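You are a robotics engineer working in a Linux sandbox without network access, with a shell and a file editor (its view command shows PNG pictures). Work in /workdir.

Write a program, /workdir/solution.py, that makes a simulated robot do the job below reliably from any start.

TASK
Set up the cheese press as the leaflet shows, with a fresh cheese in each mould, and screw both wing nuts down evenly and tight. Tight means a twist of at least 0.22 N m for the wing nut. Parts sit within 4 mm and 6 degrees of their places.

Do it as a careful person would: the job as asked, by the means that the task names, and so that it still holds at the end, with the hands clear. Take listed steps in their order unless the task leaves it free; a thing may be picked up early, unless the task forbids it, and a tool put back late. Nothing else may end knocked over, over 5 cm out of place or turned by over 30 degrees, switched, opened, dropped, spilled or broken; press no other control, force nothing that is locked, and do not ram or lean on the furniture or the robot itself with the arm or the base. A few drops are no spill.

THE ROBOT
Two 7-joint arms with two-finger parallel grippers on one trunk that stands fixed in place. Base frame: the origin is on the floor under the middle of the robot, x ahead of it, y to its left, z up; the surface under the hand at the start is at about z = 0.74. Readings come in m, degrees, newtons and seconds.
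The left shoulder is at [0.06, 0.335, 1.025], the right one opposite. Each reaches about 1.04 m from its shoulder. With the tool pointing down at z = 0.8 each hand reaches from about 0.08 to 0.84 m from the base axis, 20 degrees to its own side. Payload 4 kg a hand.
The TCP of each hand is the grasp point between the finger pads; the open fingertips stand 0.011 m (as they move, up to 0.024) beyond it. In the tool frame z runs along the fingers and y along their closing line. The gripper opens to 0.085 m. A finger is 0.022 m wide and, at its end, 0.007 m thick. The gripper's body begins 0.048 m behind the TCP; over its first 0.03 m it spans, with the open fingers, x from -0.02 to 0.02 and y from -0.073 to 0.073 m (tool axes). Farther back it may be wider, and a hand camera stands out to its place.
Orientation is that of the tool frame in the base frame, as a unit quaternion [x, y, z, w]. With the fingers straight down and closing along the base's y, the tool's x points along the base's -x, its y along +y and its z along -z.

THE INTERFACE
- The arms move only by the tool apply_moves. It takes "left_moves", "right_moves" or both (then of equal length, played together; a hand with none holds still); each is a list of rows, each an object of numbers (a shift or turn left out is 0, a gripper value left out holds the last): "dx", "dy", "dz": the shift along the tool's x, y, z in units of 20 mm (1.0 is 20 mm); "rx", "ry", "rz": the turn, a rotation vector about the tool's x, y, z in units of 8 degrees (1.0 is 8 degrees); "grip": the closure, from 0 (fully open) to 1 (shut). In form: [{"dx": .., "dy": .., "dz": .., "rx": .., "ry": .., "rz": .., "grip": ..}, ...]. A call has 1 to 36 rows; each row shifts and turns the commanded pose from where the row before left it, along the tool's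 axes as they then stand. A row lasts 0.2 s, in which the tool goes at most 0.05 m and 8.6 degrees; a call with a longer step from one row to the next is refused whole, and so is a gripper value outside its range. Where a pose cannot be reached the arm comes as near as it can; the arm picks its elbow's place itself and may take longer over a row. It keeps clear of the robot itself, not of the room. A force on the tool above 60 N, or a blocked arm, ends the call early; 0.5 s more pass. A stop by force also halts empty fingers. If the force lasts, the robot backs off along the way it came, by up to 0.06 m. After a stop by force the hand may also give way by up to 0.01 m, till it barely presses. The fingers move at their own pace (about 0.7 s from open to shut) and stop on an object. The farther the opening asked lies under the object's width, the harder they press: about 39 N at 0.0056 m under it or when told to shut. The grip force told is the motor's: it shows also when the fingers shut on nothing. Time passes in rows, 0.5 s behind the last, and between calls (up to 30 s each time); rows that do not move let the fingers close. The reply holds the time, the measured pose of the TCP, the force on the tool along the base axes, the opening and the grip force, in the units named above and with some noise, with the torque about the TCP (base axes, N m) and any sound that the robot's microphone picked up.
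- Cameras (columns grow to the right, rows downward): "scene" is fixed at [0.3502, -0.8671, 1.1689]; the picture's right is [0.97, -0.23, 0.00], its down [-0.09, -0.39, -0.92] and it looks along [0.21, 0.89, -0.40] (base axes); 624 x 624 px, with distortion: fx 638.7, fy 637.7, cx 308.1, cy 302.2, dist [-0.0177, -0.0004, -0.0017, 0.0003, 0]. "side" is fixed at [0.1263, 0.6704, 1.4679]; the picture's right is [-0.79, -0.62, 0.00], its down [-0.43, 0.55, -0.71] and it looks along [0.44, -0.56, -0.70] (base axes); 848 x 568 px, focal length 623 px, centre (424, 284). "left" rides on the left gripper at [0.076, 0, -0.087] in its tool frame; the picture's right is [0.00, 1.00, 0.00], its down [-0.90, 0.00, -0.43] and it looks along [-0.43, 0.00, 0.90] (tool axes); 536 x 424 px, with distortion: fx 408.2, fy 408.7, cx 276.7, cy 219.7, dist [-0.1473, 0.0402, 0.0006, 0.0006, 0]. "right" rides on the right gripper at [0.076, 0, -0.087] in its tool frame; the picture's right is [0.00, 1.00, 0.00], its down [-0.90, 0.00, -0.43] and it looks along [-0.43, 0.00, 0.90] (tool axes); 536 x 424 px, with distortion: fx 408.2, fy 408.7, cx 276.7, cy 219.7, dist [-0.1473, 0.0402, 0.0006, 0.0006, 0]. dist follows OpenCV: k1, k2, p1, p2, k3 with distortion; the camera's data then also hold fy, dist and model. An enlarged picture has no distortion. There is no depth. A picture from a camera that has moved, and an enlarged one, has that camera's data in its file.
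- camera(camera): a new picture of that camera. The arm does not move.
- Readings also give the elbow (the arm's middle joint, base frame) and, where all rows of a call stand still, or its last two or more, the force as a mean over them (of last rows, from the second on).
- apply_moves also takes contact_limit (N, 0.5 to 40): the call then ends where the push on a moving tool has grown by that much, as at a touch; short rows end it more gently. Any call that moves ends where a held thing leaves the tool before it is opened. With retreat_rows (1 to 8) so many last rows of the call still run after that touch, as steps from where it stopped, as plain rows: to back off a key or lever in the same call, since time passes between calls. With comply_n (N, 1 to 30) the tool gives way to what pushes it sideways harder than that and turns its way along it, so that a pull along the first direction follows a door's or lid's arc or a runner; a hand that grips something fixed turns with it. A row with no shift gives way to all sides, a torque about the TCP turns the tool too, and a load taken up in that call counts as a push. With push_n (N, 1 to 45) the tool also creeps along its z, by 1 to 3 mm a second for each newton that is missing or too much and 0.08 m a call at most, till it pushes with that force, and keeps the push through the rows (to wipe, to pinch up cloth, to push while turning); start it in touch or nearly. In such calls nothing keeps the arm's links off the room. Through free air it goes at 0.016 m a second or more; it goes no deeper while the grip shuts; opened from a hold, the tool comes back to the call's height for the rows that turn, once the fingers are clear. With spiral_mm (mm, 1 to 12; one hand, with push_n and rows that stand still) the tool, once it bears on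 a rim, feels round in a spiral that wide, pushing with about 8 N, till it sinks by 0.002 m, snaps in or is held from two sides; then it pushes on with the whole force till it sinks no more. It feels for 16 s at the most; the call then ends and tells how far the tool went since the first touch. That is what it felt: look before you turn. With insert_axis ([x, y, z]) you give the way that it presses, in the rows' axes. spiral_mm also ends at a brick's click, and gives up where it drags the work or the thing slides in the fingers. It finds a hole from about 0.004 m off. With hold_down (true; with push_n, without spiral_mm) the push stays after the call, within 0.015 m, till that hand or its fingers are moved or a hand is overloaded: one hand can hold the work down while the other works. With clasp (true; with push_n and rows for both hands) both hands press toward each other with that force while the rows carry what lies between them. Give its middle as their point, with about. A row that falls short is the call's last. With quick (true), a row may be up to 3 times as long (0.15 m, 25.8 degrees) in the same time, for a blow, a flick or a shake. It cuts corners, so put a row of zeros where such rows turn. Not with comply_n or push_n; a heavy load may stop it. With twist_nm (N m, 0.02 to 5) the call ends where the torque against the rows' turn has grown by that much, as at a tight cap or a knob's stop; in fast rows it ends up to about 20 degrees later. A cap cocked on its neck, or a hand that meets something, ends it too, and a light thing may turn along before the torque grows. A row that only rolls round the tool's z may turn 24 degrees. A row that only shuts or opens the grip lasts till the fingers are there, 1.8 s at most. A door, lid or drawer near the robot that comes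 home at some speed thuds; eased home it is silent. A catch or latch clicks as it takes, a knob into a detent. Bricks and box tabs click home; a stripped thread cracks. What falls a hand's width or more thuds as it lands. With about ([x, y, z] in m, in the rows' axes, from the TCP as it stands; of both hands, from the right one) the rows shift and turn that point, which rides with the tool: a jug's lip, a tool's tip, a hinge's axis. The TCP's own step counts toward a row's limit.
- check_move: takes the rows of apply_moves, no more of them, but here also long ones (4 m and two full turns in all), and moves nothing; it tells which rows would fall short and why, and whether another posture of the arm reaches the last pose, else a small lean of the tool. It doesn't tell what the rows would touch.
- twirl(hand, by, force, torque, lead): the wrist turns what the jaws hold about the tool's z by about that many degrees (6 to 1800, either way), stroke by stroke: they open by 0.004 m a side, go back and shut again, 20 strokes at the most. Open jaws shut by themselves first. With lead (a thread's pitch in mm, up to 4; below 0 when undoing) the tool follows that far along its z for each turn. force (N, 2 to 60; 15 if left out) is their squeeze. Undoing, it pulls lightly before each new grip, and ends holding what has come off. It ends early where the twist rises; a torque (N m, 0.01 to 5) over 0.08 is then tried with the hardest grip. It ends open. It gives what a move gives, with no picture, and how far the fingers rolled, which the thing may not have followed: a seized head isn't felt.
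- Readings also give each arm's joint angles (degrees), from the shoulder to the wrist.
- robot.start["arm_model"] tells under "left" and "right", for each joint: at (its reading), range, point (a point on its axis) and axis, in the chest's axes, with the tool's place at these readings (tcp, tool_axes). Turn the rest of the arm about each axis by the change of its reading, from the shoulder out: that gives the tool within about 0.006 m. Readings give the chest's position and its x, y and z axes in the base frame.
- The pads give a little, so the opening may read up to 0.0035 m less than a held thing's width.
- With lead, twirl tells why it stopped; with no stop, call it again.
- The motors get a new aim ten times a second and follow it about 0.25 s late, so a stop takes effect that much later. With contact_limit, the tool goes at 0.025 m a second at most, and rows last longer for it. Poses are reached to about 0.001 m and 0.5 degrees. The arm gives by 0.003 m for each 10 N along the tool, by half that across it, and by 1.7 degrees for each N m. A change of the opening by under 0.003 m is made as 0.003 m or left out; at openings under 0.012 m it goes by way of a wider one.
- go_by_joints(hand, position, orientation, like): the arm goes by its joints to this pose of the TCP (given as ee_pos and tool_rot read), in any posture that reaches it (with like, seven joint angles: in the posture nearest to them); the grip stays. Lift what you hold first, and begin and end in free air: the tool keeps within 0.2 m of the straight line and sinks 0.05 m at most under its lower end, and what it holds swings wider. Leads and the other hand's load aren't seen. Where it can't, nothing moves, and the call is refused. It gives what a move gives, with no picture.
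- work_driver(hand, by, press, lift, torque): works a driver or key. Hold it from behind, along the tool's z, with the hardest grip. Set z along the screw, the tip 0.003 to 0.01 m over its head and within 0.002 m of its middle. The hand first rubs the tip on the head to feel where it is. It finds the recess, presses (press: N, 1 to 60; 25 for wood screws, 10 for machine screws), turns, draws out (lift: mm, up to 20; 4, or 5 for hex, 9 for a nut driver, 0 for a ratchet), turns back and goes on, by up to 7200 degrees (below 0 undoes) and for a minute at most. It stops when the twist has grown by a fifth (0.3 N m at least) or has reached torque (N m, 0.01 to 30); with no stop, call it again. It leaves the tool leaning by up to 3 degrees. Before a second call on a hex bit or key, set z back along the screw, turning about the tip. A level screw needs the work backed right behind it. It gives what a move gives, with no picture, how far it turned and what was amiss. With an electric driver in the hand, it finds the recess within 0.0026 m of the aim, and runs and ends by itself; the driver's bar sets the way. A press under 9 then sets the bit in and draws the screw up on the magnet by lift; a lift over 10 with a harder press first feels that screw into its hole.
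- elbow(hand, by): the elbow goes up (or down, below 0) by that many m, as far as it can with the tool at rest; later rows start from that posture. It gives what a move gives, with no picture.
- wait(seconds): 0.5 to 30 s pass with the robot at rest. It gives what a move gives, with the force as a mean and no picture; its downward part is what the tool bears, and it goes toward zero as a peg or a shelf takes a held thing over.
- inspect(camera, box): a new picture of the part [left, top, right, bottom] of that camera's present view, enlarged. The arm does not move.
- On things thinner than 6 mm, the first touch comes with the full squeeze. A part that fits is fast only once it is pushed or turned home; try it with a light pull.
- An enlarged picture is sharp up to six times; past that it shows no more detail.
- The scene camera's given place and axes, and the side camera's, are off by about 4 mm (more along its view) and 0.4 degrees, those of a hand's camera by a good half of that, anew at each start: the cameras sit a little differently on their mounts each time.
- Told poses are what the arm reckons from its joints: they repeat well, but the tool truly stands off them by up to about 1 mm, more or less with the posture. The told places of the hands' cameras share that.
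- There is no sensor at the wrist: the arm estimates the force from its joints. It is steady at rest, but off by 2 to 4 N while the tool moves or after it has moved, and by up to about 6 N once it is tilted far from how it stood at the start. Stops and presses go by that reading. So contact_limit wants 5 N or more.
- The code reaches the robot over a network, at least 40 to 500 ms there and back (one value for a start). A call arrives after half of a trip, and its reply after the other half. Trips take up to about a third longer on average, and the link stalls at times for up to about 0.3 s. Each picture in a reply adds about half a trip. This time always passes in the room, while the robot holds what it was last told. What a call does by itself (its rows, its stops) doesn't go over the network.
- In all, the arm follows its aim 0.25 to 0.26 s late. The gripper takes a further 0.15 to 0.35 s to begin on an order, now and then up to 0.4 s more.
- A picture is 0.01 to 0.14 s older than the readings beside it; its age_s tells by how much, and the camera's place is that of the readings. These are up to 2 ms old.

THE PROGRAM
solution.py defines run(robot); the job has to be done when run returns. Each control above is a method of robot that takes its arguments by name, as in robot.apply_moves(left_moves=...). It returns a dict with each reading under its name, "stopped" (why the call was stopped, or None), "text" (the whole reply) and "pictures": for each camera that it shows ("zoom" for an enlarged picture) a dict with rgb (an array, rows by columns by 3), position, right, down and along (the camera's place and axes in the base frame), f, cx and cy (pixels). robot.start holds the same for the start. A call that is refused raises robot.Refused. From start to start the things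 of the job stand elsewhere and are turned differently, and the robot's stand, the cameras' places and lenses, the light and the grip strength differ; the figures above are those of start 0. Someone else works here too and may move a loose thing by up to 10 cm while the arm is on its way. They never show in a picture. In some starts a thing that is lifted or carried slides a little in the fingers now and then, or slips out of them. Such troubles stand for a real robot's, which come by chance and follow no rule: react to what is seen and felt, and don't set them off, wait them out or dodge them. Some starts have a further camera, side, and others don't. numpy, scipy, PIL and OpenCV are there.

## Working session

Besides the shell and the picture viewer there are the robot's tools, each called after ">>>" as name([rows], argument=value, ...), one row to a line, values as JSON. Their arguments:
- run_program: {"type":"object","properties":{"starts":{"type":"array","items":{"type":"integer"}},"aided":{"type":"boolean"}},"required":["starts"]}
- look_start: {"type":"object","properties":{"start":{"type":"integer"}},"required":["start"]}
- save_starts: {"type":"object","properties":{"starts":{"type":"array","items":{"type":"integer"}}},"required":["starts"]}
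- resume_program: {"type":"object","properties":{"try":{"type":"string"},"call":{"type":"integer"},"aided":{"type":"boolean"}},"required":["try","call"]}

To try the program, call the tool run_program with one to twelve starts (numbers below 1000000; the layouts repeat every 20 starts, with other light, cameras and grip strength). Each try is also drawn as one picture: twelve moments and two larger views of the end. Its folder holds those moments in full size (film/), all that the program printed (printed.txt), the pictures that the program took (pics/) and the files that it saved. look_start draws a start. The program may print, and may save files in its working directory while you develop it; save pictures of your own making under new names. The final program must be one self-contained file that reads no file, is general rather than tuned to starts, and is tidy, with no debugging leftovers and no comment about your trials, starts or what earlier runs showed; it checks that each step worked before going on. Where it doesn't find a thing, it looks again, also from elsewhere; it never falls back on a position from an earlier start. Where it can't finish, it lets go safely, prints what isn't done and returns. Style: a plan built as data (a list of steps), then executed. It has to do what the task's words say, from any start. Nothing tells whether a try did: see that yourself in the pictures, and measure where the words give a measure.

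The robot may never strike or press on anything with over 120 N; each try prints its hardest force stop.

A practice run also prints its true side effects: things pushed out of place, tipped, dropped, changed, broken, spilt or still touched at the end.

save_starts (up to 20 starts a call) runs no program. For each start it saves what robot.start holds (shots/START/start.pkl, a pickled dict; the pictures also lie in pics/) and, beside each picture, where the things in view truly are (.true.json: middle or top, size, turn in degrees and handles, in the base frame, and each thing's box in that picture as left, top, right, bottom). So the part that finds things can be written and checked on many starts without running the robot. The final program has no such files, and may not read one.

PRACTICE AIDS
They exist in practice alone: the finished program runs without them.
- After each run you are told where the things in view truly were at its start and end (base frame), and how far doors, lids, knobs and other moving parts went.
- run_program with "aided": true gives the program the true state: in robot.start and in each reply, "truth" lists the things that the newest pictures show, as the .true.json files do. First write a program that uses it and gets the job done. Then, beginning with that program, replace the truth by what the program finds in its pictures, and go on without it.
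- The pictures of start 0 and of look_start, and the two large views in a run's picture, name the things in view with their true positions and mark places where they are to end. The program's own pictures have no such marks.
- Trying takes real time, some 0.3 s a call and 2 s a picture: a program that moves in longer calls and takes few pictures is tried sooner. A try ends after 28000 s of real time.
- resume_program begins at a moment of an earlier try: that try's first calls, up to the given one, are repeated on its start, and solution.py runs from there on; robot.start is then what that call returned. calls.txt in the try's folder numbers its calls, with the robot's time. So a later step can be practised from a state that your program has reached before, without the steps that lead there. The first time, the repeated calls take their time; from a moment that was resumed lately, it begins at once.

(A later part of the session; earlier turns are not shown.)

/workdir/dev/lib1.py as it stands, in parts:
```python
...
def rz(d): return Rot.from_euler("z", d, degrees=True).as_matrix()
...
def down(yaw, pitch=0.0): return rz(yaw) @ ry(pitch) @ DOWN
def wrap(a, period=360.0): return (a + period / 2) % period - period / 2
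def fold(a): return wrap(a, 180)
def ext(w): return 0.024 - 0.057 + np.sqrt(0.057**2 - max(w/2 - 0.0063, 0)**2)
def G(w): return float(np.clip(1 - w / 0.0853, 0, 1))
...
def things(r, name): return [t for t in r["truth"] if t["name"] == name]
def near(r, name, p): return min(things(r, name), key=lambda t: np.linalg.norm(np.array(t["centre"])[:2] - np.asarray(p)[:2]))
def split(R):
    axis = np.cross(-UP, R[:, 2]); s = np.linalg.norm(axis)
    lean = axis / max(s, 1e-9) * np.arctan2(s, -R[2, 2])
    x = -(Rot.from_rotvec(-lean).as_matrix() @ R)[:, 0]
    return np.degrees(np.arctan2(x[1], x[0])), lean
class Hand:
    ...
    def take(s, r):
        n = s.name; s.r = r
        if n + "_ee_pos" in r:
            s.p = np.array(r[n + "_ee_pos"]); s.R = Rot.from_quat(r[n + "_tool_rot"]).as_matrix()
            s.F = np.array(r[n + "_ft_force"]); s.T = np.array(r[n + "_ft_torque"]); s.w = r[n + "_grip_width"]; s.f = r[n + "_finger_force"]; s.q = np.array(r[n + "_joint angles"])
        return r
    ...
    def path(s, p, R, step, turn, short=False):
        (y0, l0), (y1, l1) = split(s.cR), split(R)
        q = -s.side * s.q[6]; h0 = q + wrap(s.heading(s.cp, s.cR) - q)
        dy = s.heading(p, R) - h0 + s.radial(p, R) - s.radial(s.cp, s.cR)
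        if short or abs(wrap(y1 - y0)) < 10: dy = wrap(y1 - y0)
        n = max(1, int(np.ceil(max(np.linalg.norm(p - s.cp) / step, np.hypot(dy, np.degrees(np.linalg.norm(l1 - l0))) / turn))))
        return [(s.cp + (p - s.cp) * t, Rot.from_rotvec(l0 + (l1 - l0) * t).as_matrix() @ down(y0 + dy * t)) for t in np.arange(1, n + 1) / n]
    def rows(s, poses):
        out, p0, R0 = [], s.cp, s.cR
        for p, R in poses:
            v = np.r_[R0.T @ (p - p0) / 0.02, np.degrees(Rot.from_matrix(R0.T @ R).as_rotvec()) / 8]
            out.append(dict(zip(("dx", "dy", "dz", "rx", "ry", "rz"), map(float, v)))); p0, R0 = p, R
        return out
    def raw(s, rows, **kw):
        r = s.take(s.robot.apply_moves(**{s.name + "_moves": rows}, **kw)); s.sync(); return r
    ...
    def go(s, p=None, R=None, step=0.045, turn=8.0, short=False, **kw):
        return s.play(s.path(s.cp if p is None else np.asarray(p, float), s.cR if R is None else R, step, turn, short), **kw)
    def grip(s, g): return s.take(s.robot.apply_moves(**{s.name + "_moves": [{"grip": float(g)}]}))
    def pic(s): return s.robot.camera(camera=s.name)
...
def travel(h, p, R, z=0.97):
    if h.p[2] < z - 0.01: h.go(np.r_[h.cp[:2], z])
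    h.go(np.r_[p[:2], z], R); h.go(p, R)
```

```bash
cd /workdir; cat > dev/e9.py <<'E'
def run(robot):
    L, H = Hand(robot, "left"), Hand(robot, "right")
    s = robot.start; log = []
    B = things(s, "cheese press base")[0]; b = np.array(B["centre"])[:2]; by = fold(B["yaw"] - 90)
    U = rz(by)[:2, 1]; V = rz(by)[:2, 0]
    def snap(h, tag):
        r = h.pic(); log.append(dict(tag=tag, hand=h.name, pic=list(r["pictures"].values())[0], p=h.p, R=h.R, w=h.w, q=h.q, truth=r["truth"]))
    def tell(h, name, p, tag):
        t = near(h.r, name, p); d = np.array(t["centre"])[:2] - b
        print("   ", tag, name, "uv", np.array([d @ U, d @ V]) * 1000, "z", t["foot_top_z"], "yaw", t["yaw"], "tilt", t["tilt"], "t", h.r["clock"])
    def pick(h, name, at, how, op, g=1.0):
        for i in range(4):
            t = near(h.r, name, at); p, R = how(t)
            h.grip(G(op)); travel(h, p + [0, 0, 0.05], R); snap(h, "over " + name)
            t = near(h.r, name, t["centre"]); p2, R = how(t)
            if np.linalg.norm(p2 - p) > 0.003: at = t["centre"]; continue
            h.go(p, R, step=0.012); h.grip(g); z0 = h.p[2]
            r = h.go(h.cp + [0, 0, 0.045], step=0.012); snap(h, "lifted " + name)
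            if near(h.r, name, p)["foot_top_z"][0] > 0.775: return z0
            at = t["centre"]; print("again", name)
    def place(h, name, xy, z, R, op, drop=False, hover=0.03):
        travel(h, np.r_[xy, z + hover], R, 0.985); snap(h, "hover " + name)
        r = h.go(np.r_[xy, z - (0 if drop else 0.003)], R, step=0.004, contact_limit=6, free=False); print("   placed dz", (h.p[2] - z) * 1000)
        h.grip(G(op)); h.go(np.r_[h.cp[:2], 0.97], R); snap(h, "left " + name); tell(h, name, xy, "END")
    def plain(tip, w, yaw, off=(0, 0, 0), rel=False):
        def how(t):
            y = fold(t["yaw"] - 90) if rel else 0
            return np.r_[np.array(t["centre"][:2]) + (rz(y) @ off)[:2], tip + ext(w)], down(y + yaw)
        return how
    H.go([0.42, -0.35, 1.05], down(0))
    off = np.array([-0.046, 0.02, 0])
    z0 = pick(L, "whey pan", b, plain(0.746, 0.002, 90, off, True), 0.025)
    place(L, "whey pan", b + (rz(by) @ off)[:2], z0 + 0.026, down(by + 90), 0.02)
    L.go([0.42, 0.35, 1.0], down(45))
    z0 = pick(H, "draining board", b, plain(0.757, 0.014, 0, rel=True), 0.035)
    place(H, "draining board", b, z0 + 0.030, down(by), 0.035)
    H.go([0.42, -0.35, 1.0], down(0))
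    for t, k in zip(things(s, "cheese mould"), (-1, 1)):
        z0 = pick(L, "cheese mould", t["centre"], plain(0.765, 0.06, 45), 0.085)
        place(L, "cheese mould", b + k * 0.046 * U, z0 + 0.038, down(by + 45), 0.07)
    for t, k in zip(things(s, "fresh cheese"), (-1, 1)):
        z0 = pick(L, "fresh cheese", t["centre"], plain(0.770, 0.051, 45), 0.075, G(0.0495))
        m = near(L.r, "cheese mould", b + k * 0.046 * U)
        place(L, "fresh cheese", np.array(m["centre"][:2]), m["foot_top_z"][1] + 0.002 + ext(0.051), down(by + 45), 0.062, True, 0.04)
    for t, k in zip(things(s, "follower"), (-1, 1)):
        z0 = pick(L, "follower", t["centre"], plain(0.755, 0.016, 45), 0.035)
        m = near(L.r, "cheese mould", b + k * 0.046 * U)
        place(L, "follower", np.array(m["centre"][:2]), z0 + 0.822 - 0.74, down(by + 45), 0.028)
    L.go([0.42, 0.38, 1.0], down(90))
    for t, k in zip(things(s, "pusher block"), (1, -1)):
        z0 = pick(H, "pusher block", t["centre"], plain(0.750, 0.038, -45), 0.06)
        m = near(H.r, "follower", b + k * 0.046 * U)
        place(H, "pusher block", np.array(m["centre"][:2]), z0 + 0.834 - 0.74, down(by - 45), 0.05, hover=0.04)
    off = np.array([0, -0.05, 0])
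    z0 = pick(H, "crossbar", b, plain(0.743, 0.034, 90, off, True), 0.055)
    place(H, "crossbar", b + (rz(by) @ off)[:2], z0 + 0.864 - 0.74, down(by + 90), 0.05, hover=0.045)
    for t, k in zip(things(s, "washer"), (1, -1)):
        z0 = pick(H, "washer", t["centre"], plain(0.7555, 0.028, -90), 0.045)
        place(H, "washer", b + k * 0.115 * U, z0 + 0.884 - 0.757 + 0.003, down(by - 90), 0.04, True, 0.02)
    for t, k in zip(things(s, "wing nut"), (1, -1)):
        off = np.array([-0.011 + 0.006, 0, ext(0.048) - 0.0045])
        def lying(t):
            u = rz(t["yaw"] - 90)[:, 0]; c = np.array(t["centre"]) + u * 0.002; R = down(t["yaw"] - 90, 50); return c - R @ off, R
        pick(H, "wing nut", t["centre"], lying, 0.06); t = near(H.r, "wing nut", H.p); c = np.array(t["centre"])
        R2 = down(split(H.cR)[0], -40); p2 = np.r_[c[:2], 0.74 + 0.0135] - R2 @ off
        H.go(p2 + [0, 0, 0.05], R2); H.go(p2 - [0, 0, 0.001], step=0.004, contact_limit=6, free=False); H.grip(G(0.06)); H.go(p2 + [0, 0, 0.06], R2); tell(H, "wing nut", c, "stood")
        def standing(t): return np.r_[t["centre"][:2], 0.745 + ext(0.048)], down(fold(t["yaw"] - 90 + 90) - 90)
        z0 = pick(H, "wing nut", c, standing, 0.06)
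        p = np.r_[b + k * 0.115 * U, z0 + 0.158]
        travel(H, p + [0, 0, 0.01], down(-90), 0.97); snap(H, "over rod"); H.go(p - [0, 0, 0.006], step=0.002, contact_limit=5, free=False)
        H.raw([{"rz": 1.875}] * 9, push_n=4); tell(H, "wing nut", p, "started"); H.grip(G(0.06)); H.go(np.r_[H.cp[:2], 0.97]); snap(H, "left nut")
    pickle.dump(log, open("log.pkl", "wb"))
E
cat dev/lib1.py dev/e9.py > solution.py
```

```text
(no output)
```

>>> run_program(starts=[16,10], aided=true)

```text
start 16: the program crashed; ended at 395 s after 276 calls; force stops 0; side effects: none; picture: runs/011_start16/film.png
truly, at the start (base frame, m): cheese press base middle [0.519, 0.002, 0.819], turned -95.0 degrees; whey pan middle [0.359, 0.103, 0.75], turned -89.0 degrees; draining board middle [0.37, -0.09, 0.758], turned -90.0 degrees; cheese mould middle [0.318, 0.291, 0.765], turned -81.0 degrees; fresh cheese middle [0.47, 0.414, 0.762], turned -119.0 degrees; follower middle [0.614, 0.239, 0.755], turned -121.0 degrees; pusher block middle [0.447, -0.229, 0.755], turned -144.0 degrees; washer middle [0.547, -0.22, 0.759], turned -67.0 degrees; cheese mould middle [0.366, 0.379, 0.765], turned 105.0 degrees; fresh cheese middle [0.41, 0.269, 0.762], turned -101.0 degrees; follower middle [0.589, 0.354, 0.755], turned -21.0 degrees; pusher block middle [0.459, -0.386, 0.755], turned -151.0 degrees; washer middle [0.566, -0.266, 0.759], turned -67.0 degrees; crossbar middle [0.658, -0.305, 0.75], turned 88.0 degrees; wing nut middle [0.379, -0.456, 0.749], turned -125.0 degrees; wing nut middle [0.682, -0.125, 0.749], turned -51.0 degrees
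truly, at the end (base frame, m): cheese press base middle [0.519, 0.002, 0.819], turned -95.0 degrees; whey pan middle [0.519, 0.002, 0.776], turned -95.0 degrees; draining board middle [0.519, 0.002, 0.788], turned -95.0 degrees; cheese mould middle [0.515, -0.043, 0.803], turned -86.0 degrees; fresh cheese middle [0.516, -0.043, 0.8], turned -125.0 degrees; follower middle [0.515, -0.043, 0.837], turned -126.0 degrees; pusher block middle [0.524, 0.049, 0.849], turned -148.0 degrees; washer middle [0.528, 0.116, 0.886], turned -72.0 degrees; cheese mould middle [0.524, 0.048, 0.803], turned 100.0 degrees; fresh cheese middle [0.525, 0.048, 0.8], turned -107.0 degrees; follower middle [0.524, 0.048, 0.837], turned -26.0 degrees; pusher block middle [0.516, -0.043, 0.849], turned -156.0 degrees; washer middle [0.509, -0.113, 0.886], turned -73.0 degrees; crossbar middle [0.518, 0.002, 0.874], turned 85.0 degrees; wing nut middle [0.4, -0.464, 0.751], turned 166.0 degrees; wing nut middle [0.682, -0.125, 0.749], turned -51.0 degrees
125.2
   placed dz -0.7689854571520938
    END fresh cheese uv [46.2607  0.9718] z [0.778, 0.822] yaw -107.0 tilt 0 t 147.2
   placed dz -0.29999999999996696
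    END follower uv [-45.1774  -0.0628] z [0.822, 0.853] yaw -126.0 tilt 0 t 170.2
   placed dz -0.500000000000056
    END follower uv [46.2607  0.9718] z [0.822, 0.853] yaw -26.0 tilt 0 t 194.6
   placed dz -0.29999999999996696
    END pusher block uv [47.2569  0.8847] z [0.834, 0.864] yaw -148.0 tilt 0 t 219.9
   placed dz 0.0
    END pusher block uv [-45.0902   0.9334] z [0.834, 0.864] yaw -156.0 tilt 0 t 242.7
STOP stopped in row 12 (right hand): the force on the tool changed by as much as was asked; the commanded pose now 
   placed dz -0.09999999999987796
    END crossbar uv [-0.0872 -0.9962] z [0.864, 0.884] yaw 85.0 tilt 0 t 268.9
   placed dz -1.1102230246251565e-13
    END washer uv [114.3506  -0.97  ] z [0.884, 0.888] yaw -72.0 tilt 0 t 292.8
   placed dz -1.0000000000000009
    END washer uv [-115.4339    0.061 ] z [0.884, 0.888] yaw -73.0 tilt 0 t 311.9
SHORT [20.5738 48.5664 -0.8    -6.1341 13.0971 12.0987]
SHORT [ 20.6738  48.7664 154.6467  -6.0425  13.0581  11.6436]
SHORT [ 20.3738  48.2664 203.1467  -6.0425  13.0581  11.6436]
again wing nut
SHORT [12.3738 28.9664 25.4    -3.5935  8.178   7.1139]
SHORT [ 12.3738  29.0664 180.4467  -3.6376   8.2523   6.6801]
SHORT [ 12.7738  28.9664 228.7467  -3.5905   8.2359   6.5794]
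again wing nut
SHORT [ 8.1738 16.4664 39.3    -1.8164  4.7305  3.6356]
SHORT [  8.3738  16.4664 194.4467  -1.8631   4.7463   3.7356]
SHORT [ 10.0738  16.8664 242.3467  -1.8936   4.6453   3.7488]
again wing nut
SHORT [ 5.2738  9.3664 46.2    -1.0841  3.1105  1.8698]
SHORT [  6.5738   8.7664 201.0467  -0.9389   3.2234   1.932 ]
SHORT [  7.4738   9.0664 249.6467  -0.8059   3.5089   1.5454]
again wing nut
STOP stopped in row 10 (right hand): the force on the tool changed by as much as was asked; the commanded pose now 
    stood wing nut uv [-470.6257 -101.368 ] z [0.733, 0.764] yaw -125.0 tilt 90 t 357.6
again wing nut
again wing nut
Traceback (most recent call last):
  File "solution.py", line 137, in run
    p = np.r_[b + k * 0.115 * U, z0 + 0.158]
                                 ~~~^~~~~~~
TypeError: unsupported operand type(s) for +: 'NoneType' and 'float'

start 10: the program crashed; ended at 344 s after 225 calls; force stops 0; side effects: none; picture: runs/011_start10/film.png
truly, at the start (base frame, m): cheese press base middle [0.461, 0.017, 0.819], turned -92.0 degrees; whey pan middle [0.297, 0.094, 0.75], turned -86.0 degrees; draining board middle [0.306, -0.156, 0.758], turned -91.0 degrees; cheese mould middle [0.291, 0.25, 0.765], turned -169.0 degrees; fresh cheese middle [0.589, 0.157, 0.762], turned -4.0 degrees; follower middle [0.545, 0.302, 0.755], turned -87.0 degrees; pusher block middle [0.376, -0.396, 0.755], turned -174.0 degrees; washer middle [0.433, -0.182, 0.759], turned -92.0 degrees; cheese mould middle [0.385, 0.27, 0.765], turned -97.0 degrees; fresh cheese middle [0.317, 0.442, 0.762], turned -127.0 degrees; follower middle [0.406, 0.427, 0.755], turned 21.0 degrees; pusher block middle [0.283, -0.33, 0.755], turned 173.0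 degrees; washer middle [0.431, -0.232, 0.759], turned -92.0 degrees; crossbar middle [0.597, -0.159, 0.75], turned -99.0 degrees; wing nut middle [0.395, -0.328, 0.749], turned -120.0 degrees; wing nut middle [0.512, -0.203, 0.749], turned 11.0 degrees
truly, at the end (base frame, m): cheese press base middle [0.461, 0.017, 0.819], turned -92.0 degrees; whey pan middle [0.461, 0.017, 0.776], turned -92.0 degrees; draining board middle [0.462, 0.018, 0.788], turned -92.0 degrees; cheese mould middle [0.462, -0.026, 0.805], turned -172.0 degrees; fresh cheese middle [0.461, -0.026, 0.8], turned -7.0 degrees; follower middle [0.463, -0.023, 0.837], turned -89.0 degrees; pusher block middle [0.464, 0.065, 0.849], turned -176.0 degrees; washer middle [0.433, -0.182, 0.759], turned -92.0 degrees; cheese mould middle [0.464, 0.064, 0.803], turned -99.0 degrees; fresh cheese middle [0.464, 0.064, 0.8], turned -128.0 degrees; follower middle [0.464, 0.065, 0.837], turned 19.0 degrees; pusher block middle [0.462, -0.024, 0.851], turned 171.0 degrees; washer middle [0.431, -0.232, 0.759], turned -92.0 degrees; crossbar middle [0.461, 0.016, 0.88], turned -92.0 degrees; wing nut middle [0.395, -0.328, 0.749], turned -120.0 degrees; wing nut middle [0.512, -0.203, 0.749], turned 11.0 degrees
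: the force on the tool changed by as much as was asked; the commanded pose now li
   placed dz -0.29999999999996696
    END cheese mould uv [46.0418  0.3934] z [0.778, 0.828] yaw -99.0 tilt 0 t 101.7
   placed dz -0.9689854571520717
    END fresh cheese uv [-46.0069   0.606 ] z [0.778, 0.822] yaw -7.0 tilt 0 t 124.1
   placed dz -0.2689854571520378
    END fresh cheese uv [46.0418  0.3934] z [0.778, 0.822] yaw -128.0 tilt 0 t 148.9
STOP stopped in row 9 (left hand): the force on the tool changed by as much as was asked; the commanded pose now li
   placed dz 0.0
    END follower uv [-45.0075   0.5711] z [0.822, 0.853] yaw -89.0 tilt 0 t 172.9
STOP stopped in row 9 (left hand): the force on the tool changed by as much as was asked; the commanded pose now li
   placed dz -0.19999999999997797
    END follower uv [47.0761  1.3579] z [0.822, 0.853] yaw 19.0 tilt 0 t 210.1
   placed dz -0.19999999999986695
    END pusher block uv [47.0761  1.3579] z [0.834, 0.864] yaw -176.0 tilt 0 t 237.3
STOP stopped in row 11 (right hand): the force on the tool changed by as much as was asked; the commanded pose now 
   placed dz -0.19999999999997797
    END pusher block uv [-44.043   -0.4632] z [0.834, 0.864] yaw 171.0 tilt 0 t 264.1
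STOP stopped in row 12 (right hand): the force on the tool changed by as much as was asked; the commanded pose now 
   placed dz -0.20000000000020002
    END crossbar uv [-0.9645  1.0343] z [0.864, 0.884] yaw -92.0 tilt 0 t 292.2
SHORT [ 1.6     5.5    10.2225  2.9188 -1.1351  0.2432]
SHORT [ -1.5     -2.9    -10.3     -3.0793   1.1389  -0.4069]
again washer
SHORT [ 1.7     4.9     9.4225  2.9998 -1.2161  0.5675]
SHORT [-0.4    -2.4    -9.4    -2.7573  1.1342 -0.4861]
again washer
SHORT [ 1.5     4.1     9.8225  2.6738 -1.2153  0.3241]
SHORT [ -0.5     -2.7    -10.1     -2.7533   1.2999  -0.4851]
again washer
SHORT [ 1.2     4.5     9.9225  2.6757 -1.054   0.5676]
SHORT [ -0.1     -2.5    -10.6     -2.6779   1.2123  -0.4017]
again washer
Traceback (most recent call last):
  File "solution.py", line 127, in run
    place(H, "washer", b + k * 0.115 * U, z0 + 0.884 - 0.757 + 0.003, down(by - 90), 0.04, True, 0.02)
                                          ~~~^~~~~~~
TypeError: unsupported operand type(s) for +: 'NoneType' and 'float'
```

```bash
cd /workdir; python3 - <<'E'
import pickle,numpy as np
np.set_printoptions(precision=4,suppress=True,linewidth=160)
s=pickle.load(open('shots/0/start.pkl','rb'))
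m=s['arm_model']
for k in m:
    print(k); 
    if isinstance(m[k],dict):
        for kk,v in m[k].items(): print('  ',kk,v)
print([k for k in s])
E
tail -25 runs/011_start10/calls.txt | tr '\n' ';'; echo; grep -n "" runs/011_start16/calls.txt | sed -n 205,235p | tr '\n' ';'; ls runs/011_start10
```

```text
left
   at [-3.52, 16.32, -36.67, 86.02, 9.69, 80.97, 146.34]
   range [[-175.0, 175.0], [-126.0, 126.0], [-175.0, 175.0], [2.0, 145.0], [-175.0, 175.0], [-117.0, 117.0], [-175.0, 175.0]]
   point [[0.06, 0.33, -0.1284], [0.0597, 0.3354, 0.0], [0.1183, 0.3454, 0.2019], [0.174, 0.3437, 0.4049], [0.3421, 0.2245, 0.373], [0.4291, 0.1665, 0.3562], [0.4287, 0.1662, 0.1888]]
   axis [[0.0, 0.0, -1.0], [-0.0614, 0.9981, 0.0], [0.2805, 0.0173, 0.9597], [0.5228, 0.8358, -0.1678], [0.8225, -0.5463, -0.1582], [0.553, 0.8332, -0.0017], [-0.002, -0.0007, -1.0]]
   slides [False, False, False, False, False, False, False]
   tcp [0.4284, 0.1661, 0.0467]
   tool_axes [[-1.0, -0.0015, 0.002], [-0.0015, 1.0, -0.0007], [-0.002, -0.0007, -1.0]]
right
   at [-38.38, 37.96, -81.55, 89.81, 37.65, 84.91, 135.19]
   range [[-175.0, 175.0], [-126.0, 126.0], [-175.0, 175.0], [2.0, 145.0], [-175.0, 175.0], [-117.0, 117.0], [-175.0, 175.0]]
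   point [[0.06, -0.33, -0.1284], [0.0567, -0.3342, 0.0], [0.1541, -0.4196, 0.1659], [0.2523, -0.4961, 0.3356], [0.3962, -0.3459, 0.3212], [0.4709, -0.2714, 0.3119], [0.4709, -0.2712, 0.1445]]
   axis [[0.0, 0.0, 1.0], [0.6209, 0.7839, 0.0], [-0.4822, 0.3819, -0.7884], [-0.5201, 0.5994, 0.6084], [-0.7065, -0.7022, 0.0878], [-0.7049, 0.7093, -0.0001], [-0.0007, -0.0006, 1.0]]
   slides [False, False, False, False, False, False, False]
   tcp [0.471, -0.2711, 0.0024]
   tool_axes [[-1.0, -0.0002, -0.0007], [-0.0002, 1.0, 0.0006], [0.0007, 0.0006, -1.0]]
['stopped', 'text', 'clock', 'left_ee_pos', 'left_tool_rot', 'left_ft_force', 'left_ft_torque', 'left_grip_width', 'left_finger_force', 'left_joint angles', 'left_elbow', 'right_ee_pos', 'right_tool_rot', 'right_ft_force', 'right_ft_torque', 'right_grip_width', 'right_finger_force', 'right_joint angles', 'right_elbow', 'chest position', 'chest axes', 'pictures', 'arm_model']
201 311.5 s apply_moves;202 313.2 s apply_moves;203 313.5 s camera;204 315.6 s apply_moves;205 317.1 s apply_moves;206 318.7 s apply_moves;207 318.9 s camera;208 320.6 s apply_moves;209 322.2 s apply_moves;210 323.2 s apply_moves;211 324.9 s apply_moves;212 325.2 s camera;213 327.0 s apply_moves;214 328.6 s apply_moves;215 330.1 s apply_moves;216 330.4 s camera;217 332.1 s apply_moves;218 333.8 s apply_moves;219 334.7 s apply_moves;220 337.0 s apply_moves;221 337.2 s camera;222 339.0 s apply_moves;223 341.1 s apply_moves;224 343.4 s apply_moves;225 343.6 s camera;
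205:205 305.0 s apply_moves;206:206 306.5 s apply_moves;207:207 307.5 s apply_moves;208:208 307.7 s camera;209:209 309.5 s apply_moves;210:210 310.8 s apply_moves;211:211 311.9 s apply_moves;212:212 312.0 s camera;213:213 313.4 s apply_moves;214:214 317.5 s apply_moves;215:215 318.5 s apply_moves;216:216 318.7 s camera;217:217 319.7 s apply_moves;218:218 321.4 s apply_moves;219:219 322.9 s apply_moves;220:220 323.1 s camera;221:221 324.8 s apply_moves;222:222 326.0 s apply_moves;223:223 327.4 s apply_moves;224:224 327.6 s camera;225:225 328.6 s apply_moves;226:226 330.3 s apply_moves;227:227 331.8 s apply_moves;228:228 332.0 s camera;229:229 333.7 s apply_moves;230:230 335.1 s apply_moves;231:231 336.3 s apply_moves;232:232 336.5 s camera;233:233 337.5 s apply_moves;234:234 339.0 s apply_moves;235:235 340.5 s apply_moves;calls.txt
film
film.png
pics
printed.txt
solution.py
```

```bash
cd /workdir; cat > dev/e10.py <<'E'
def run(robot):
    H = Hand(robot, "right"); print(H.p, H.q, H.r["right_elbow"], H.r["left_elbow"], H.r["left_ee_pos"])
    def chk(p, R):
        r = robot.check_move(right_moves=H.rows(H.path(np.array(p), R, 0.2, 40))); print(p, {k: v for k, v in r.items() if k not in ("pictures","truth")})
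    chk([0.433, -0.182, 0.778], down(-90))
    chk([0.433, -0.182, 0.778], down(0))
    chk([0.9, -0.182, 0.778], down(0))
    chk([0.3, -0.182, 0.778], down(-90, 50))
    H.go([0.433, -0.182, 0.778], down(-90), step=0.012); print(H.p, H.q, H.r["right_elbow"], H.r["text"])
E
cat dev/lib1.py dev/e10.py > solution.py
```

```text
(no output)
```

>>> resume_program(try="011_start10", call=202, aided=true)

```text
start 10: the program ran to its end; ended at 316 s after 5 calls; force stops 0; side effects: cp bar is still touched; picture: runs/012_start10/film.png
truly, at the start (base frame, m): cheese press base middle [0.461, 0.017, 0.819], turned -92.0 degrees; whey pan middle [0.297, 0.094, 0.75], turned -86.0 degrees; draining board middle [0.306, -0.156, 0.758], turned -91.0 degrees; cheese mould middle [0.291, 0.25, 0.765], turned -169.0 degrees; fresh cheese middle [0.589, 0.157, 0.762], turned -4.0 degrees; follower middle [0.545, 0.302, 0.755], turned -87.0 degrees; pusher block middle [0.376, -0.396, 0.755], turned -174.0 degrees; washer middle [0.433, -0.182, 0.759], turned -92.0 degrees; cheese mould middle [0.385, 0.27, 0.765], turned -97.0 degrees; fresh cheese middle [0.317, 0.442, 0.762], turned -127.0 degrees; follower middle [0.406, 0.427, 0.755], turned 21.0 degrees; pusher block middle [0.283, -0.33, 0.755], turned 173.0 degrees; washer middle [0.431, -0.232, 0.759], turned -92.0 degrees; crossbar middle [0.597, -0.159, 0.75], turned -99.0 degrees; wing nut middle [0.395, -0.328, 0.749], turned -120.0 degrees; wing nut middle [0.512, -0.203, 0.749], turned 11.0 degrees
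truly, at the end (base frame, m): cheese press base middle [0.461, 0.017, 0.819], turned -92.0 degrees; whey pan middle [0.46, 0.017, 0.776], turned -92.0 degrees; draining board middle [0.462, 0.018, 0.788], turned -92.0 degrees; cheese mould middle [0.461, -0.026, 0.804], turned -172.0 degrees; fresh cheese middle [0.461, -0.027, 0.799], turned -7.0 degrees; follower middle [0.461, -0.025, 0.836], turned -89.0 degrees; pusher block middle [0.464, 0.064, 0.849], turned -176.0 degrees; washer middle [0.433, -0.182, 0.759], turned -92.0 degrees; cheese mould middle [0.464, 0.064, 0.803], turned -99.0 degrees; fresh cheese middle [0.463, 0.064, 0.8], turned -128.0 degrees; follower middle [0.464, 0.064, 0.837], turned 19.0 degrees; pusher block middle [0.461, -0.025, 0.848], turned 171.0 degrees; washer middle [0.431, -0.232, 0.759], turned -92.0 degrees; crossbar middle [0.461, 0.016, 0.879], turned -92.0 degrees; wing nut middle [0.395, -0.328, 0.749], turned -120.0 degrees; wing nut middle [0.512, -0.203, 0.749], turned 11.0 degrees
[ 0.4332 -0.181   0.8288] [-18.4  49.4 -64.7 111.2  54.5  57.3  17.5] [0.357, -0.4378, 1.3031] [0.132, 0.42, 1.43] [0.4206, 0.3795, 0.9999]
[0.433, -0.182, 0.778] {'stopped': None, 'text': 'every row is in reach', 'every row is in reach': ''}
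[0.433, -0.182, 0.778] {'stopped': None, 'text': 'every row is in reach', 'every row is in reach': ''}
[0.9, -0.182, 0.778] {'stopped': None, 'text': 'right hand would fall short: row 3 (row 3: joint 4 at its end (1 is at the shoulder); short by 0.123 m and 23.0 degrees; no clear posture reaches the last pose from here)', 'right hand would fall short': 'row 3 (row 3: joint 4 at its end (1 is at the shoulder); short by 0.123 m and 23.0 degrees; no clear posture reaches the last pose from here)'}
[0.3, -0.182, 0.778] {'stopped': None, 'text': 'every row is in reach', 'every row is in reach': ''}
SHORT [ 1.7     5.2    10.1     3.0809 -1.1351  0.5675]
[ 0.4347 -0.1768  0.7881] [-17.9  52.6 -60.2 114.7  61.1  48.9  14. ] [0.372, -0.4402, 1.2852] clock: 316.2
left_ee_pos: [0.4202, 0.3797, 1.0]
left_tool_rot: [-0.707, 0.708, -0.002, 0.001]
left_ft_force: [-2.5, 0.0, -1.0]
left_ft_torque: [0.03, -0.38, 0.04]
left_grip_width: 0.0276
left_finger_force: 0.1
left_joint angles: [-47.8, 16.6, -50.3, 102.6, 13.7, 67.0, 83.4]
left_elbow: [0.132, 0.42, 1.43]
right_ee_pos: [0.4347, -0.1768, 0.7881]
right_tool_rot: [0.703, 0.71, 0.026, -0.012]
right_ft_force: [-3.0, 2.3, 20.2]
right_ft_torque: [1.51, -0.58, 0.27]
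right_grip_width: 0.0456
right_finger_force: 0.1
right_joint angles: [-17.9, 52.6, -60.2, 114.7, 61.1, 48.9, 14.0]
right_elbow: [0.372, -0.4402, 1.2852]
right joints allow a turn about the tool's z of: [310.0, -170.0]
chest position: [-0.0003, -0.0, 1.0248]
chest axes: [[1.0, 0.0, 0.0004], [0.0, 1.0, -0.0001], [-0.0004, 0.0001, 1.0]]
```

```bash
cd /workdir; cat > dev/e11.py <<'E'
def run(robot):
    L, H = Hand(robot, "left"), Hand(robot, "right")
    s = H.r; log = []
    B = things(s, "cheese press base")[0]; b = np.array(B["centre"])[:2]; by = fold(B["yaw"] - 90)
    U = rz(by)[:2, 1]; V = rz(by)[:2, 0]
    def snap(h, tag):
        r = h.pic(); log.append(dict(tag=tag, hand=h.name, pic=list(r["pictures"].values())[0], p=h.p, R=h.R, w=h.w, q=h.q, truth=r["truth"]))
    def tell(h, name, p, tag):
        t = near(h.r, name, p); d = np.array(t["centre"])[:2] - b
        print("   ", tag, name, "uv", np.array([d @ U, d @ V]) * 1000, "z", t["foot_top_z"], "yaw", t["yaw"], "tilt", t["tilt"], "t", h.r["clock"])
    def pick(h, name, at, how, op, g=1.0):
        for i in range(2):
            t = near(h.r, name, at); p, R = how(t)
            h.grip(G(op)); travel(h, p + [0, 0, 0.05], R); snap(h, "over " + name)
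            h.go(p, R, step=0.012); h.grip(g); z0 = h.p[2]
            r = h.go(h.cp + [0, 0, 0.045], step=0.012); snap(h, "lifted " + name)
            if near(h.r, name, p)["foot_top_z"][0] > 0.765: return z0
            at = t["centre"]; print("again", name)
    for t, k in zip(things(s, "wing nut"), (1, -1)):
        off = np.array([-0.011 + 0.006, 0, ext(0.048) - 0.0045])
        def flat(t):
            u = rz(t["yaw"] - 90)[:, 0]; return np.r_[np.array(t["centre"][:2]) + u[:2] * 0.002, 0.743 + ext(0.048)], down(fold(t["yaw"] - 90))
        z0 = pick(H, "wing nut", t["centre"], flat, 0.06); t = near(H.r, "wing nut", H.p)
        turn = wrap(-90 - (t["yaw"] - 90)); spot = np.array([0.5, -0.3, z0])
        travel(H, spot + [0, 0, 0.03], rz(turn) @ H.cR); H.go(spot, step=0.004, contact_limit=6, free=False); H.grip(G(0.06)); tell(H, "wing nut", spot, "laid")
        def lying(t):
            u = rz(t["yaw"] - 90)[:, 0]; c = np.array(t["centre"]) + u * 0.002; R = down(t["yaw"] - 90, 50); return c - R @ off, R
        pick(H, "wing nut", spot, lying, 0.06); t = near(H.r, "wing nut", H.p); c = np.array([0.42, -0.36])
        R2 = down(split(H.cR)[0], -40); p2 = np.r_[c[:2], 0.74 + 0.0135] - R2 @ off
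        H.go(p2 + [0, 0, 0.05], R2); H.go(p2 - [0, 0, 0.001], step=0.004, contact_limit=6, free=False); H.grip(G(0.06)); H.go(p2 + [0, 0, 0.06], R2); tell(H, "wing nut", c, "stood")
        def standing(t): return np.r_[t["centre"][:2], 0.745 + ext(0.048)], down(fold(t["yaw"] - 90 + 90) - 90)
        z0 = pick(H, "wing nut", c, standing, 0.06)
        p = np.r_[b + k * 0.115 * U, z0 + 0.158]
        travel(H, p + [0, 0, 0.01], down(-90), 0.97); snap(H, "over rod"); H.go(p - [0, 0, 0.006], step=0.002, contact_limit=5, free=False)
        tell(H, "wing nut", p, "touch")
        H.raw([{"rz": 1.875}] * 9, push_n=4); tell(H, "wing nut", p, "started"); H.grip(G(0.06)); H.go(np.r_[H.cp[:2], 0.97]); snap(H, "left nut")
    pickle.dump(log, open("log.pkl", "wb"))
E
cat dev/lib1.py dev/e11.py > solution.py
```

```text
(no output)
```

>>> resume_program(try="011_start16", call=212, aided=true)

```text
start 16: the program ran to its end; ended at 461 s after 88 calls; force stops 0; side effects: none; picture: runs/013_start16/film.png
truly, at the start (base frame, m): cheese press base middle [0.519, 0.002, 0.819], turned -95.0 degrees; whey pan middle [0.359, 0.103, 0.75], turned -89.0 degrees; draining board middle [0.37, -0.09, 0.758], turned -90.0 degrees; cheese mould middle [0.318, 0.291, 0.765], turned -81.0 degrees; fresh cheese middle [0.47, 0.414, 0.762], turned -119.0 degrees; follower middle [0.614, 0.239, 0.755], turned -121.0 degrees; pusher block middle [0.447, -0.229, 0.755], turned -144.0 degrees; washer middle [0.547, -0.22, 0.759], turned -67.0 degrees; cheese mould middle [0.366, 0.379, 0.765], turned 105.0 degrees; fresh cheese middle [0.41, 0.269, 0.762], turned -101.0 degrees; follower middle [0.589, 0.354, 0.755], turned -21.0 degrees; pusher block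 middle [0.459, -0.386, 0.755], turned -151.0 degrees; washer middle [0.566, -0.266, 0.759], turned -67.0 degrees; crossbar middle [0.658, -0.305, 0.75], turned 88.0 degrees; wing nut middle [0.379, -0.456, 0.749], turned -125.0 degrees; wing nut middle [0.682, -0.125, 0.749], turned -51.0 degrees
truly, at the end (base frame, m): cheese press base middle [0.519, 0.002, 0.819], turned -95.0 degrees; whey pan middle [0.519, 0.002, 0.776], turned -95.0 degrees; draining board middle [0.519, 0.002, 0.788], turned -95.0 degrees; cheese mould middle [0.515, -0.043, 0.803], turned -86.0 degrees; fresh cheese middle [0.516, -0.043, 0.8], turned -125.0 degrees; follower middle [0.515, -0.043, 0.837], turned -126.0 degrees; pusher block middle [0.524, 0.048, 0.849], turned -148.0 degrees; washer middle [0.528, 0.116, 0.886], turned -72.0 degrees; cheese mould middle [0.524, 0.048, 0.803], turned 100.0 degrees; fresh cheese middle [0.524, 0.048, 0.8], turned -107.0 degrees; follower middle [0.524, 0.048, 0.837], turned -26.0 degrees; pusher block middle [0.516, -0.043, 0.849], turned -156.0 degrees; washer middle [0.509, -0.113, 0.886], turned -73.0 degrees; crossbar middle [0.518, 0.001, 0.874], turned 85.0 degrees; wing nut middle [0.528, 0.117, 0.906], turned -135.0 degrees; wing nut middle [0.509, -0.112, 0.906], turned -134.0 degrees
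    laid wing nut uv [-298.2605   10.0333] z [0.733, 0.764] yaw 0.0 tilt 90 t 336.6
    stood wing nut uv [-369.2509  -67.0729] z [0.74, 0.763] yaw -17.0 tilt 0 t 361.1
    touch wing nut uv [115.3468  -1.0572] z [0.895, 0.918] yaw 0.0 tilt 0 t 380.8
    started wing nut uv [115.3468  -1.0572] z [0.895, 0.918] yaw -135.0 tilt 0 t 385.0
    laid wing nut uv [-299.3439    9.1243] z [0.733, 0.764] yaw 0.0 tilt 90 t 408.8
STOP stopped in row 13 (right hand): the force on the tool changed by as much as was asked; the commanded pose now 
    stood wing nut uv [-370.2471  -66.9857] z [0.74, 0.763] yaw -17.0 tilt 0 t 433.1
STOP stopped in row 9 (right hand): the force on the tool changed by as much as was asked; the commanded pose now l
    touch wing nut uv [-114.4378   -0.0262] z [0.895, 0.918] yaw 1.0 tilt 0 t 453.1
    started wing nut uv [-114.4378   -0.0262] z [0.894, 0.917] yaw -134.0 tilt 0 t 457.3
```

```bash
cd /workdir; tail -2 runs/013_start16/calls.txt; cat > dev/e12.py <<'E'
def run(robot):
    H = Hand(robot, "right"); keys = set(H.r)
    def nut(tag, at=None):
        t = near(H.r, "wing nut", H.p if at is None else at); B = things(H.r, "cheese press base")[0]; C = things(H.r, "crossbar")[0]
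        print(tag, "z", t["foot_top_z"][0], "yaw", t["yaw"], "| F", H.F, "Tz", H.T[2], "w", H.w, "z", H.p[2], "hy %.1f" % split(H.R)[0], "t", H.r["clock"], "| base", B["centre"][:2], B["yaw"], "bar", C["foot_top_z"], C["tilt"], (H.r["stopped"] or "")[:60], {k: H.r[k] for k in set(H.r) - keys}); return t
    B = things(H.r, "cheese press base")[0]; b = np.array(B["centre"])[:2]; U = rz(fold(B["yaw"] - 90))[:2, 1]
    for k in (-1, 1):
        at = b + k * 0.115 * U; t = nut("start", at)
        yaw = wrap(t["yaw"] - 90 + 30, 180) - 30
        travel(H, np.r_[at, t["foot_top_z"][0] + 0.008 + ext(0.048)], down(yaw)); H.grip(1); nut("shut")
        for i in range(14):
            r = H.raw([{"rz": 2.8125, "dz": 0.0625 / 16}] * 8, twist_nm=0.15); nut("turn")
            if r["stopped"]: break
            H.raw([{"grip": G(0.06)}] + [{"rz": -2.8125}] * 8 + [{"grip": 1.0}])
        H.take(robot.wait(seconds=1)); nut("wait"); H.grip(G(0.06)); nut("open"); H.take(robot.wait(seconds=1)); nut("wait")
        H.go(np.r_[H.cp[:2], 0.97])
E
cat dev/lib1.py dev/e12.py > solution.py
```

```text
299 460.2 s apply_moves
300 460.4 s camera
```

>>> resume_program(try="013_start16", call=300, aided=true)

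```text
start 16: the program ran to its end; ended at 593 s after 38 calls; force stops 0; side effects: none; picture: runs/014_start16/film.png
truly, at the start (base frame, m): cheese press base middle [0.519, 0.002, 0.819], turned -95.0 degrees; whey pan middle [0.359, 0.103, 0.75], turned -89.0 degrees; draining board middle [0.37, -0.09, 0.758], turned -90.0 degrees; cheese mould middle [0.318, 0.291, 0.765], turned -81.0 degrees; fresh cheese middle [0.47, 0.414, 0.762], turned -119.0 degrees; follower middle [0.614, 0.239, 0.755], turned -121.0 degrees; pusher block middle [0.447, -0.229, 0.755], turned -144.0 degrees; washer middle [0.547, -0.22, 0.759], turned -67.0 degrees; cheese mould middle [0.366, 0.379, 0.765], turned 105.0 degrees; fresh cheese middle [0.41, 0.269, 0.762], turned -101.0 degrees; follower middle [0.589, 0.354, 0.755], turned -21.0 degrees; pusher block middle [0.459, -0.386, 0.755], turned -151.0 degrees; washer middle [0.566, -0.266, 0.759], turned -67.0 degrees; crossbar middle [0.658, -0.305, 0.75], turned 88.0 degrees; wing nut middle [0.379, -0.456, 0.749], turned -125.0 degrees; wing nut middle [0.682, -0.125, 0.749], turned -51.0 degrees
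truly, at the end (base frame, m): cheese press base middle [0.518, 0.002, 0.819], turned -95.0 degrees; whey pan middle [0.519, 0.002, 0.776], turned -95.0 degrees; draining board middle [0.519, 0.002, 0.788], turned -95.0 degrees; cheese mould middle [0.515, -0.043, 0.803], turned -86.0 degrees; follower middle [0.515, -0.043, 0.837], turned -126.0 degrees; pusher block middle [0.524, 0.049, 0.849], turned -148.0 degrees; washer middle [0.528, 0.116, 0.886], turned -72.0 degrees; cheese mould middle [0.524, 0.048, 0.803], turned 100.0 degrees; fresh cheese middle [0.524, 0.048, 0.8], turned -107.0 degrees; follower middle [0.524, 0.048, 0.837], turned -26.0 degrees; pusher block middle [0.516, -0.043, 0.849], turned -156.0 degrees; washer middle [0.509, -0.113, 0.886], turned -73.0 degrees; crossbar middle [0.518, 0.001, 0.874], turned 85.0 degrees; wing nut middle [0.528, 0.117, 0.901], turned -120.0 degrees; wing nut middle [0.509, -0.112, 0.903], turned 180.0 degrees; leaflet middle [0.798, 0.202, 0.873], turned -83.0 degrees
481 z 0.9231 hy 135.0 t 522.4 | base [0.518, 0.002] -95.0 bar [0.864, 0.884] 0  {"right joints allow a turn about the tool's z of": [110.0, -270.0]}
turn z 0.893 yaw -135.0 | F [ 1.3 -3.1  2.6] Tz 0.02 w 0.0481 z 0.922 hy 135.0 t 531.4 | base [0.518, 0.002] -95.0 bar [0.864, 0.884] 0  {"right joints allow a turn about the tool's z of": [110.0, -270.0]}
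turn z 0.893 yaw 44.0 | F [ 1.4 -3.6  1.9] Tz 0.01 w 0.0481 z 0.9211 hy 134.8 t 540.2 | base [0.518, 0.002] -95.0 bar [0.864, 0.884] 0  {"right joints allow a turn about the tool's z of": [110.0, -270.0]}
turn z 0.892 yaw -136.0 | F [-0.3 -3.2 -0.2] Tz -0.02 w 0.0481 z 0.9202 hy 135.1 t 549.2 | base [0.518, 0.002] -95.0 bar [0.864, 0.884] 0  {"right joints allow a turn about the tool's z of": [110.0, -270.0]}
turn z 0.892 yaw 44.0 | F [-0.7 -2.6  0.4] Tz -0.04 w 0.0481 z 0.9192 hy 135.0 t 557.9 | base [0.518, 0.002] -95.0 bar [0.864, 0.884] 0  {"right joints allow a turn about the tool's z of": [110.0, -270.0]}
turn z 0.891 yaw -136.0 | F [-1.7 -1.3  1.8] Tz 0.05 w 0.0481 z 0.9188 hy 135.1 t 567.6 | base [0.518, 0.002] -95.0 bar [0.864, 0.884] 0  {"right joints allow a turn about the tool's z of": [110.0, -270.0]}
turn z 0.89 yaw 44.0 | F [ 0.  -2.8  2.5] Tz -0.02 w 0.0481 z 0.9183 hy 135.2 t 576.4 | base [0.518, 0.002] -95.0 bar [0.864, 0.884] 0  {"right joints allow a turn about the tool's z of": [110.0, -270.0]}
turn z 0.89 yaw -120.0 | F [-0.2 -2.3  0.1] Tz 0.02 w 0.0481 z 0.9172 hy 151.4 t 586.5 | base [0.518, 0.002] -95.0 bar [0.864, 0.884] 0 stopped in row 8 (right hand): the torque grew by the amount {"right joints allow a turn about the tool's z of": [130.0, -250.0], 'stopped in row 8 (right hand)': 'the torque grew by the amount asked; the commanded pose is now the measured one'}
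wait z 0.89 yaw -120.0 | F [-0.9 -1.7  0. ] Tz 0.0 w 0.0481 z 0.9172 hy 151.4 t 588.2 | base [0.518, 0.002] -95.0 bar [0.864, 0.884] 0  {'right_mean force': [-0.78, -1.89, -0.02], 'left_mean force': [-0.32, -0.05, -1.73]}
open z 0.89 yaw -120.0 | F [-1.1 -1.7  0.2] Tz 0.02 w 0.0605 z 0.9172 hy 151.4 t 589.7 | base [0.518, 0.002] -95.0 bar [0.864, 0.884] 0  {'right_mean force': [-1.1, -1.61, 0.03], "right joints allow a turn about the tool's z of": [130.0, -250.0], 'left_mean force': [-0.3, -0.04, -1.71]}
wait z 0.89 yaw -120.0 | F [-1.1 -1.6  0. ] Tz 0.03 w 0.0605 z 0.9172 hy 151.4 t 591.4 | base [0.518, 0.002] -95.0 bar [0.864, 0.884] 0  {'right_mean force': [-1.18, -1.61, 0.01], 'left_mean force': [-0.27, -0.07, -1.72]}
```

```bash
cd /workdir; cut -c1-215 runs/014_start16/printed.txt | sed 's/{.*//' 
```

```text
start z 0.894 yaw -134.0 | F [-0.8 -1.4 -0.7] Tz -0.12 w 0.0599 z 0.9671 hy 135.0 t 460.4 | base [0.519, 0.002] -95.0 bar [0.864, 0.884] 0  
shut z 0.894 yaw -134.0 | F [-0.7 -1.6  1.9] Tz -0.05 w 0.0481 z 0.9235 hy -44.2 t 468.7 | base [0.519, 0.002] -95.0 bar [0.864, 0.884] 0  
turn z 0.894 yaw 46.0 | F [-2.  -3.1  1.5] Tz 0.02 w 0.0481 z 0.9229 hy 135.8 t 473.2 | base [0.519, 0.002] -95.0 bar [0.864, 0.884] 0  
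turn z 0.893 yaw -135.0 | F [-1.6 -6.2 -0.4] Tz -0.04 w 0.0481 z 0.9217 hy 135.6 t 481.4 | base [0.518, 0.002] -95.0 bar [0.864, 0.884] 0  
turn z 0.892 yaw 45.0 | F [-4.  -5.8 -1. ] Tz 0.04 w 0.0481 z 0.9213 hy 135.8 t 489.5 | base [0.518, 0.002] -95.0 bar [0.864, 0.884] 0  
turn z 0.892 yaw -136.0 | F [-3.7 -2.7  1.2] Tz 0.03 w 0.0481 z 0.9209 hy 136.1 t 499.4 | base [0.518, 0.002] -95.0 bar [0.864, 0.884] 0  
turn z 0.892 yaw 180.0 | F [-1.  -2.8  0.4] Tz -0.1 w 0.0481 z 0.9203 hy -88.5 t 506.4 | base [0.518, 0.002] -95.0 bar [0.864, 0.884] 0 stopped in row 3 (right hand): the torque grew by the amount 
wait z 0.892 yaw 180.0 | F [-1.  -2.5  0.2] Tz -0.1 w 0.0481 z 0.9203 hy -88.5 t 508.1 | base [0.518, 0.002] -95.0 bar [0.864, 0.884] 0  
open z 0.892 yaw 180.0 | F [-1.2 -2.2  0.1] Tz -0.06 w 0.0605 z 0.9204 hy -88.5 t 509.4 | base [0.518, 0.002] -95.0 bar [0.864, 0.884] 0  
wait z 0.892 yaw 180.0 | F [-1.1 -2.3  0.2] Tz -0.06 w 0.0605 z 0.9203 hy -88.5 t 511.1 | base [0.518, 0.002] -95.0 bar [0.864, 0.884] 0  
start z 0.895 yaw -135.0 | F [-0.9 -2.4 -0.1] Tz -0.15 w 0.0605 z 0.9702 hy -88.5 t 512.3 | base [0.518, 0.002] -95.0 bar [0.864, 0.884] 0  
shut z 0.895 yaw -135.0 | F [-0.9 -2.   1.8] Tz -0.01 w 0.0481 z 0.9236 hy -44.7 t 519.0 | base [0.518, 0.002] -95.0 bar [0.864, 0.884] 0  
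turn z 0.894 yaw 45.0 | F [ 1.1 -3.4  2.1] Tz -0.03 w 0.0481 z 0.9231 hy 135.0 t 522.4 | base [0.518, 0.002] -95.0 bar [0.864, 0.884] 0  
turn z 0.893 yaw -135.0 | F [ 1.3 -3.1  2.6] Tz 0.02 w 0.0481 z 0.922 hy 135.0 t 531.4 | base [0.518, 0.002] -95.0 bar [0.864, 0.884] 0  
turn z 0.893 yaw 44.0 | F [ 1.4 -3.6  1.9] Tz 0.01 w 0.0481 z 0.9211 hy 134.8 t 540.2 | base [0.518, 0.002] -95.0 bar [0.864, 0.884] 0  
turn z 0.892 yaw -136.0 | F [-0.3 -3.2 -0.2] Tz -0.02 w 0.0481 z 0.9202 hy 135.1 t 549.2 | base [0.518, 0.002] -95.0 bar [0.864, 0.884] 0  
turn z 0.892 yaw 44.0 | F [-0.7 -2.6  0.4] Tz -0.04 w 0.0481 z 0.9192 hy 135.0 t 557.9 | base [0.518, 0.002] -95.0 bar [0.864, 0.884] 0  
turn z 0.891 yaw -136.0 | F [-1.7 -1.3  1.8] Tz 0.05 w 0.0481 z 0.9188 hy 135.1 t 567.6 | base [0.518, 0.002] -95.0 bar [0.864, 0.884] 0  
turn z 0.89 yaw 44.0 | F [ 0.  -2.8  2.5] Tz -0.02 w 0.0481 z 0.9183 hy 135.2 t 576.4 | base [0.518, 0.002] -95.0 bar [0.864, 0.884] 0  
turn z 0.89 yaw -120.0 | F [-0.2 -2.3  0.1] Tz 0.02 w 0.0481 z 0.9172 hy 151.4 t 586.5 | base [0.518, 0.002] -95.0 bar [0.864, 0.884] 0 stopped in row 8 (right hand): the torque grew by the amount 
wait z 0.89 yaw -120.0 | F [-0.9 -1.7  0. ] Tz 0.0 w 0.0481 z 0.9172 hy 151.4 t 588.2 | base [0.518, 0.002] -95.0 bar [0.864, 0.884] 0  
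open z 0.89 yaw -120.0 | F [-1.1 -1.7  0.2] Tz 0.02 w 0.0605 z 0.9172 hy 151.4 t 589.7 | base [0.518, 0.002] -95.0 bar [0.864, 0.884] 0  
wait z 0.89 yaw -120.0 | F [-1.1 -1.6  0. ] Tz 0.03 w 0.0605 z 0.9172 hy 151.4 t 591.4 | base [0.518, 0.002] -95.0 bar [0.864, 0.884] 0  
```

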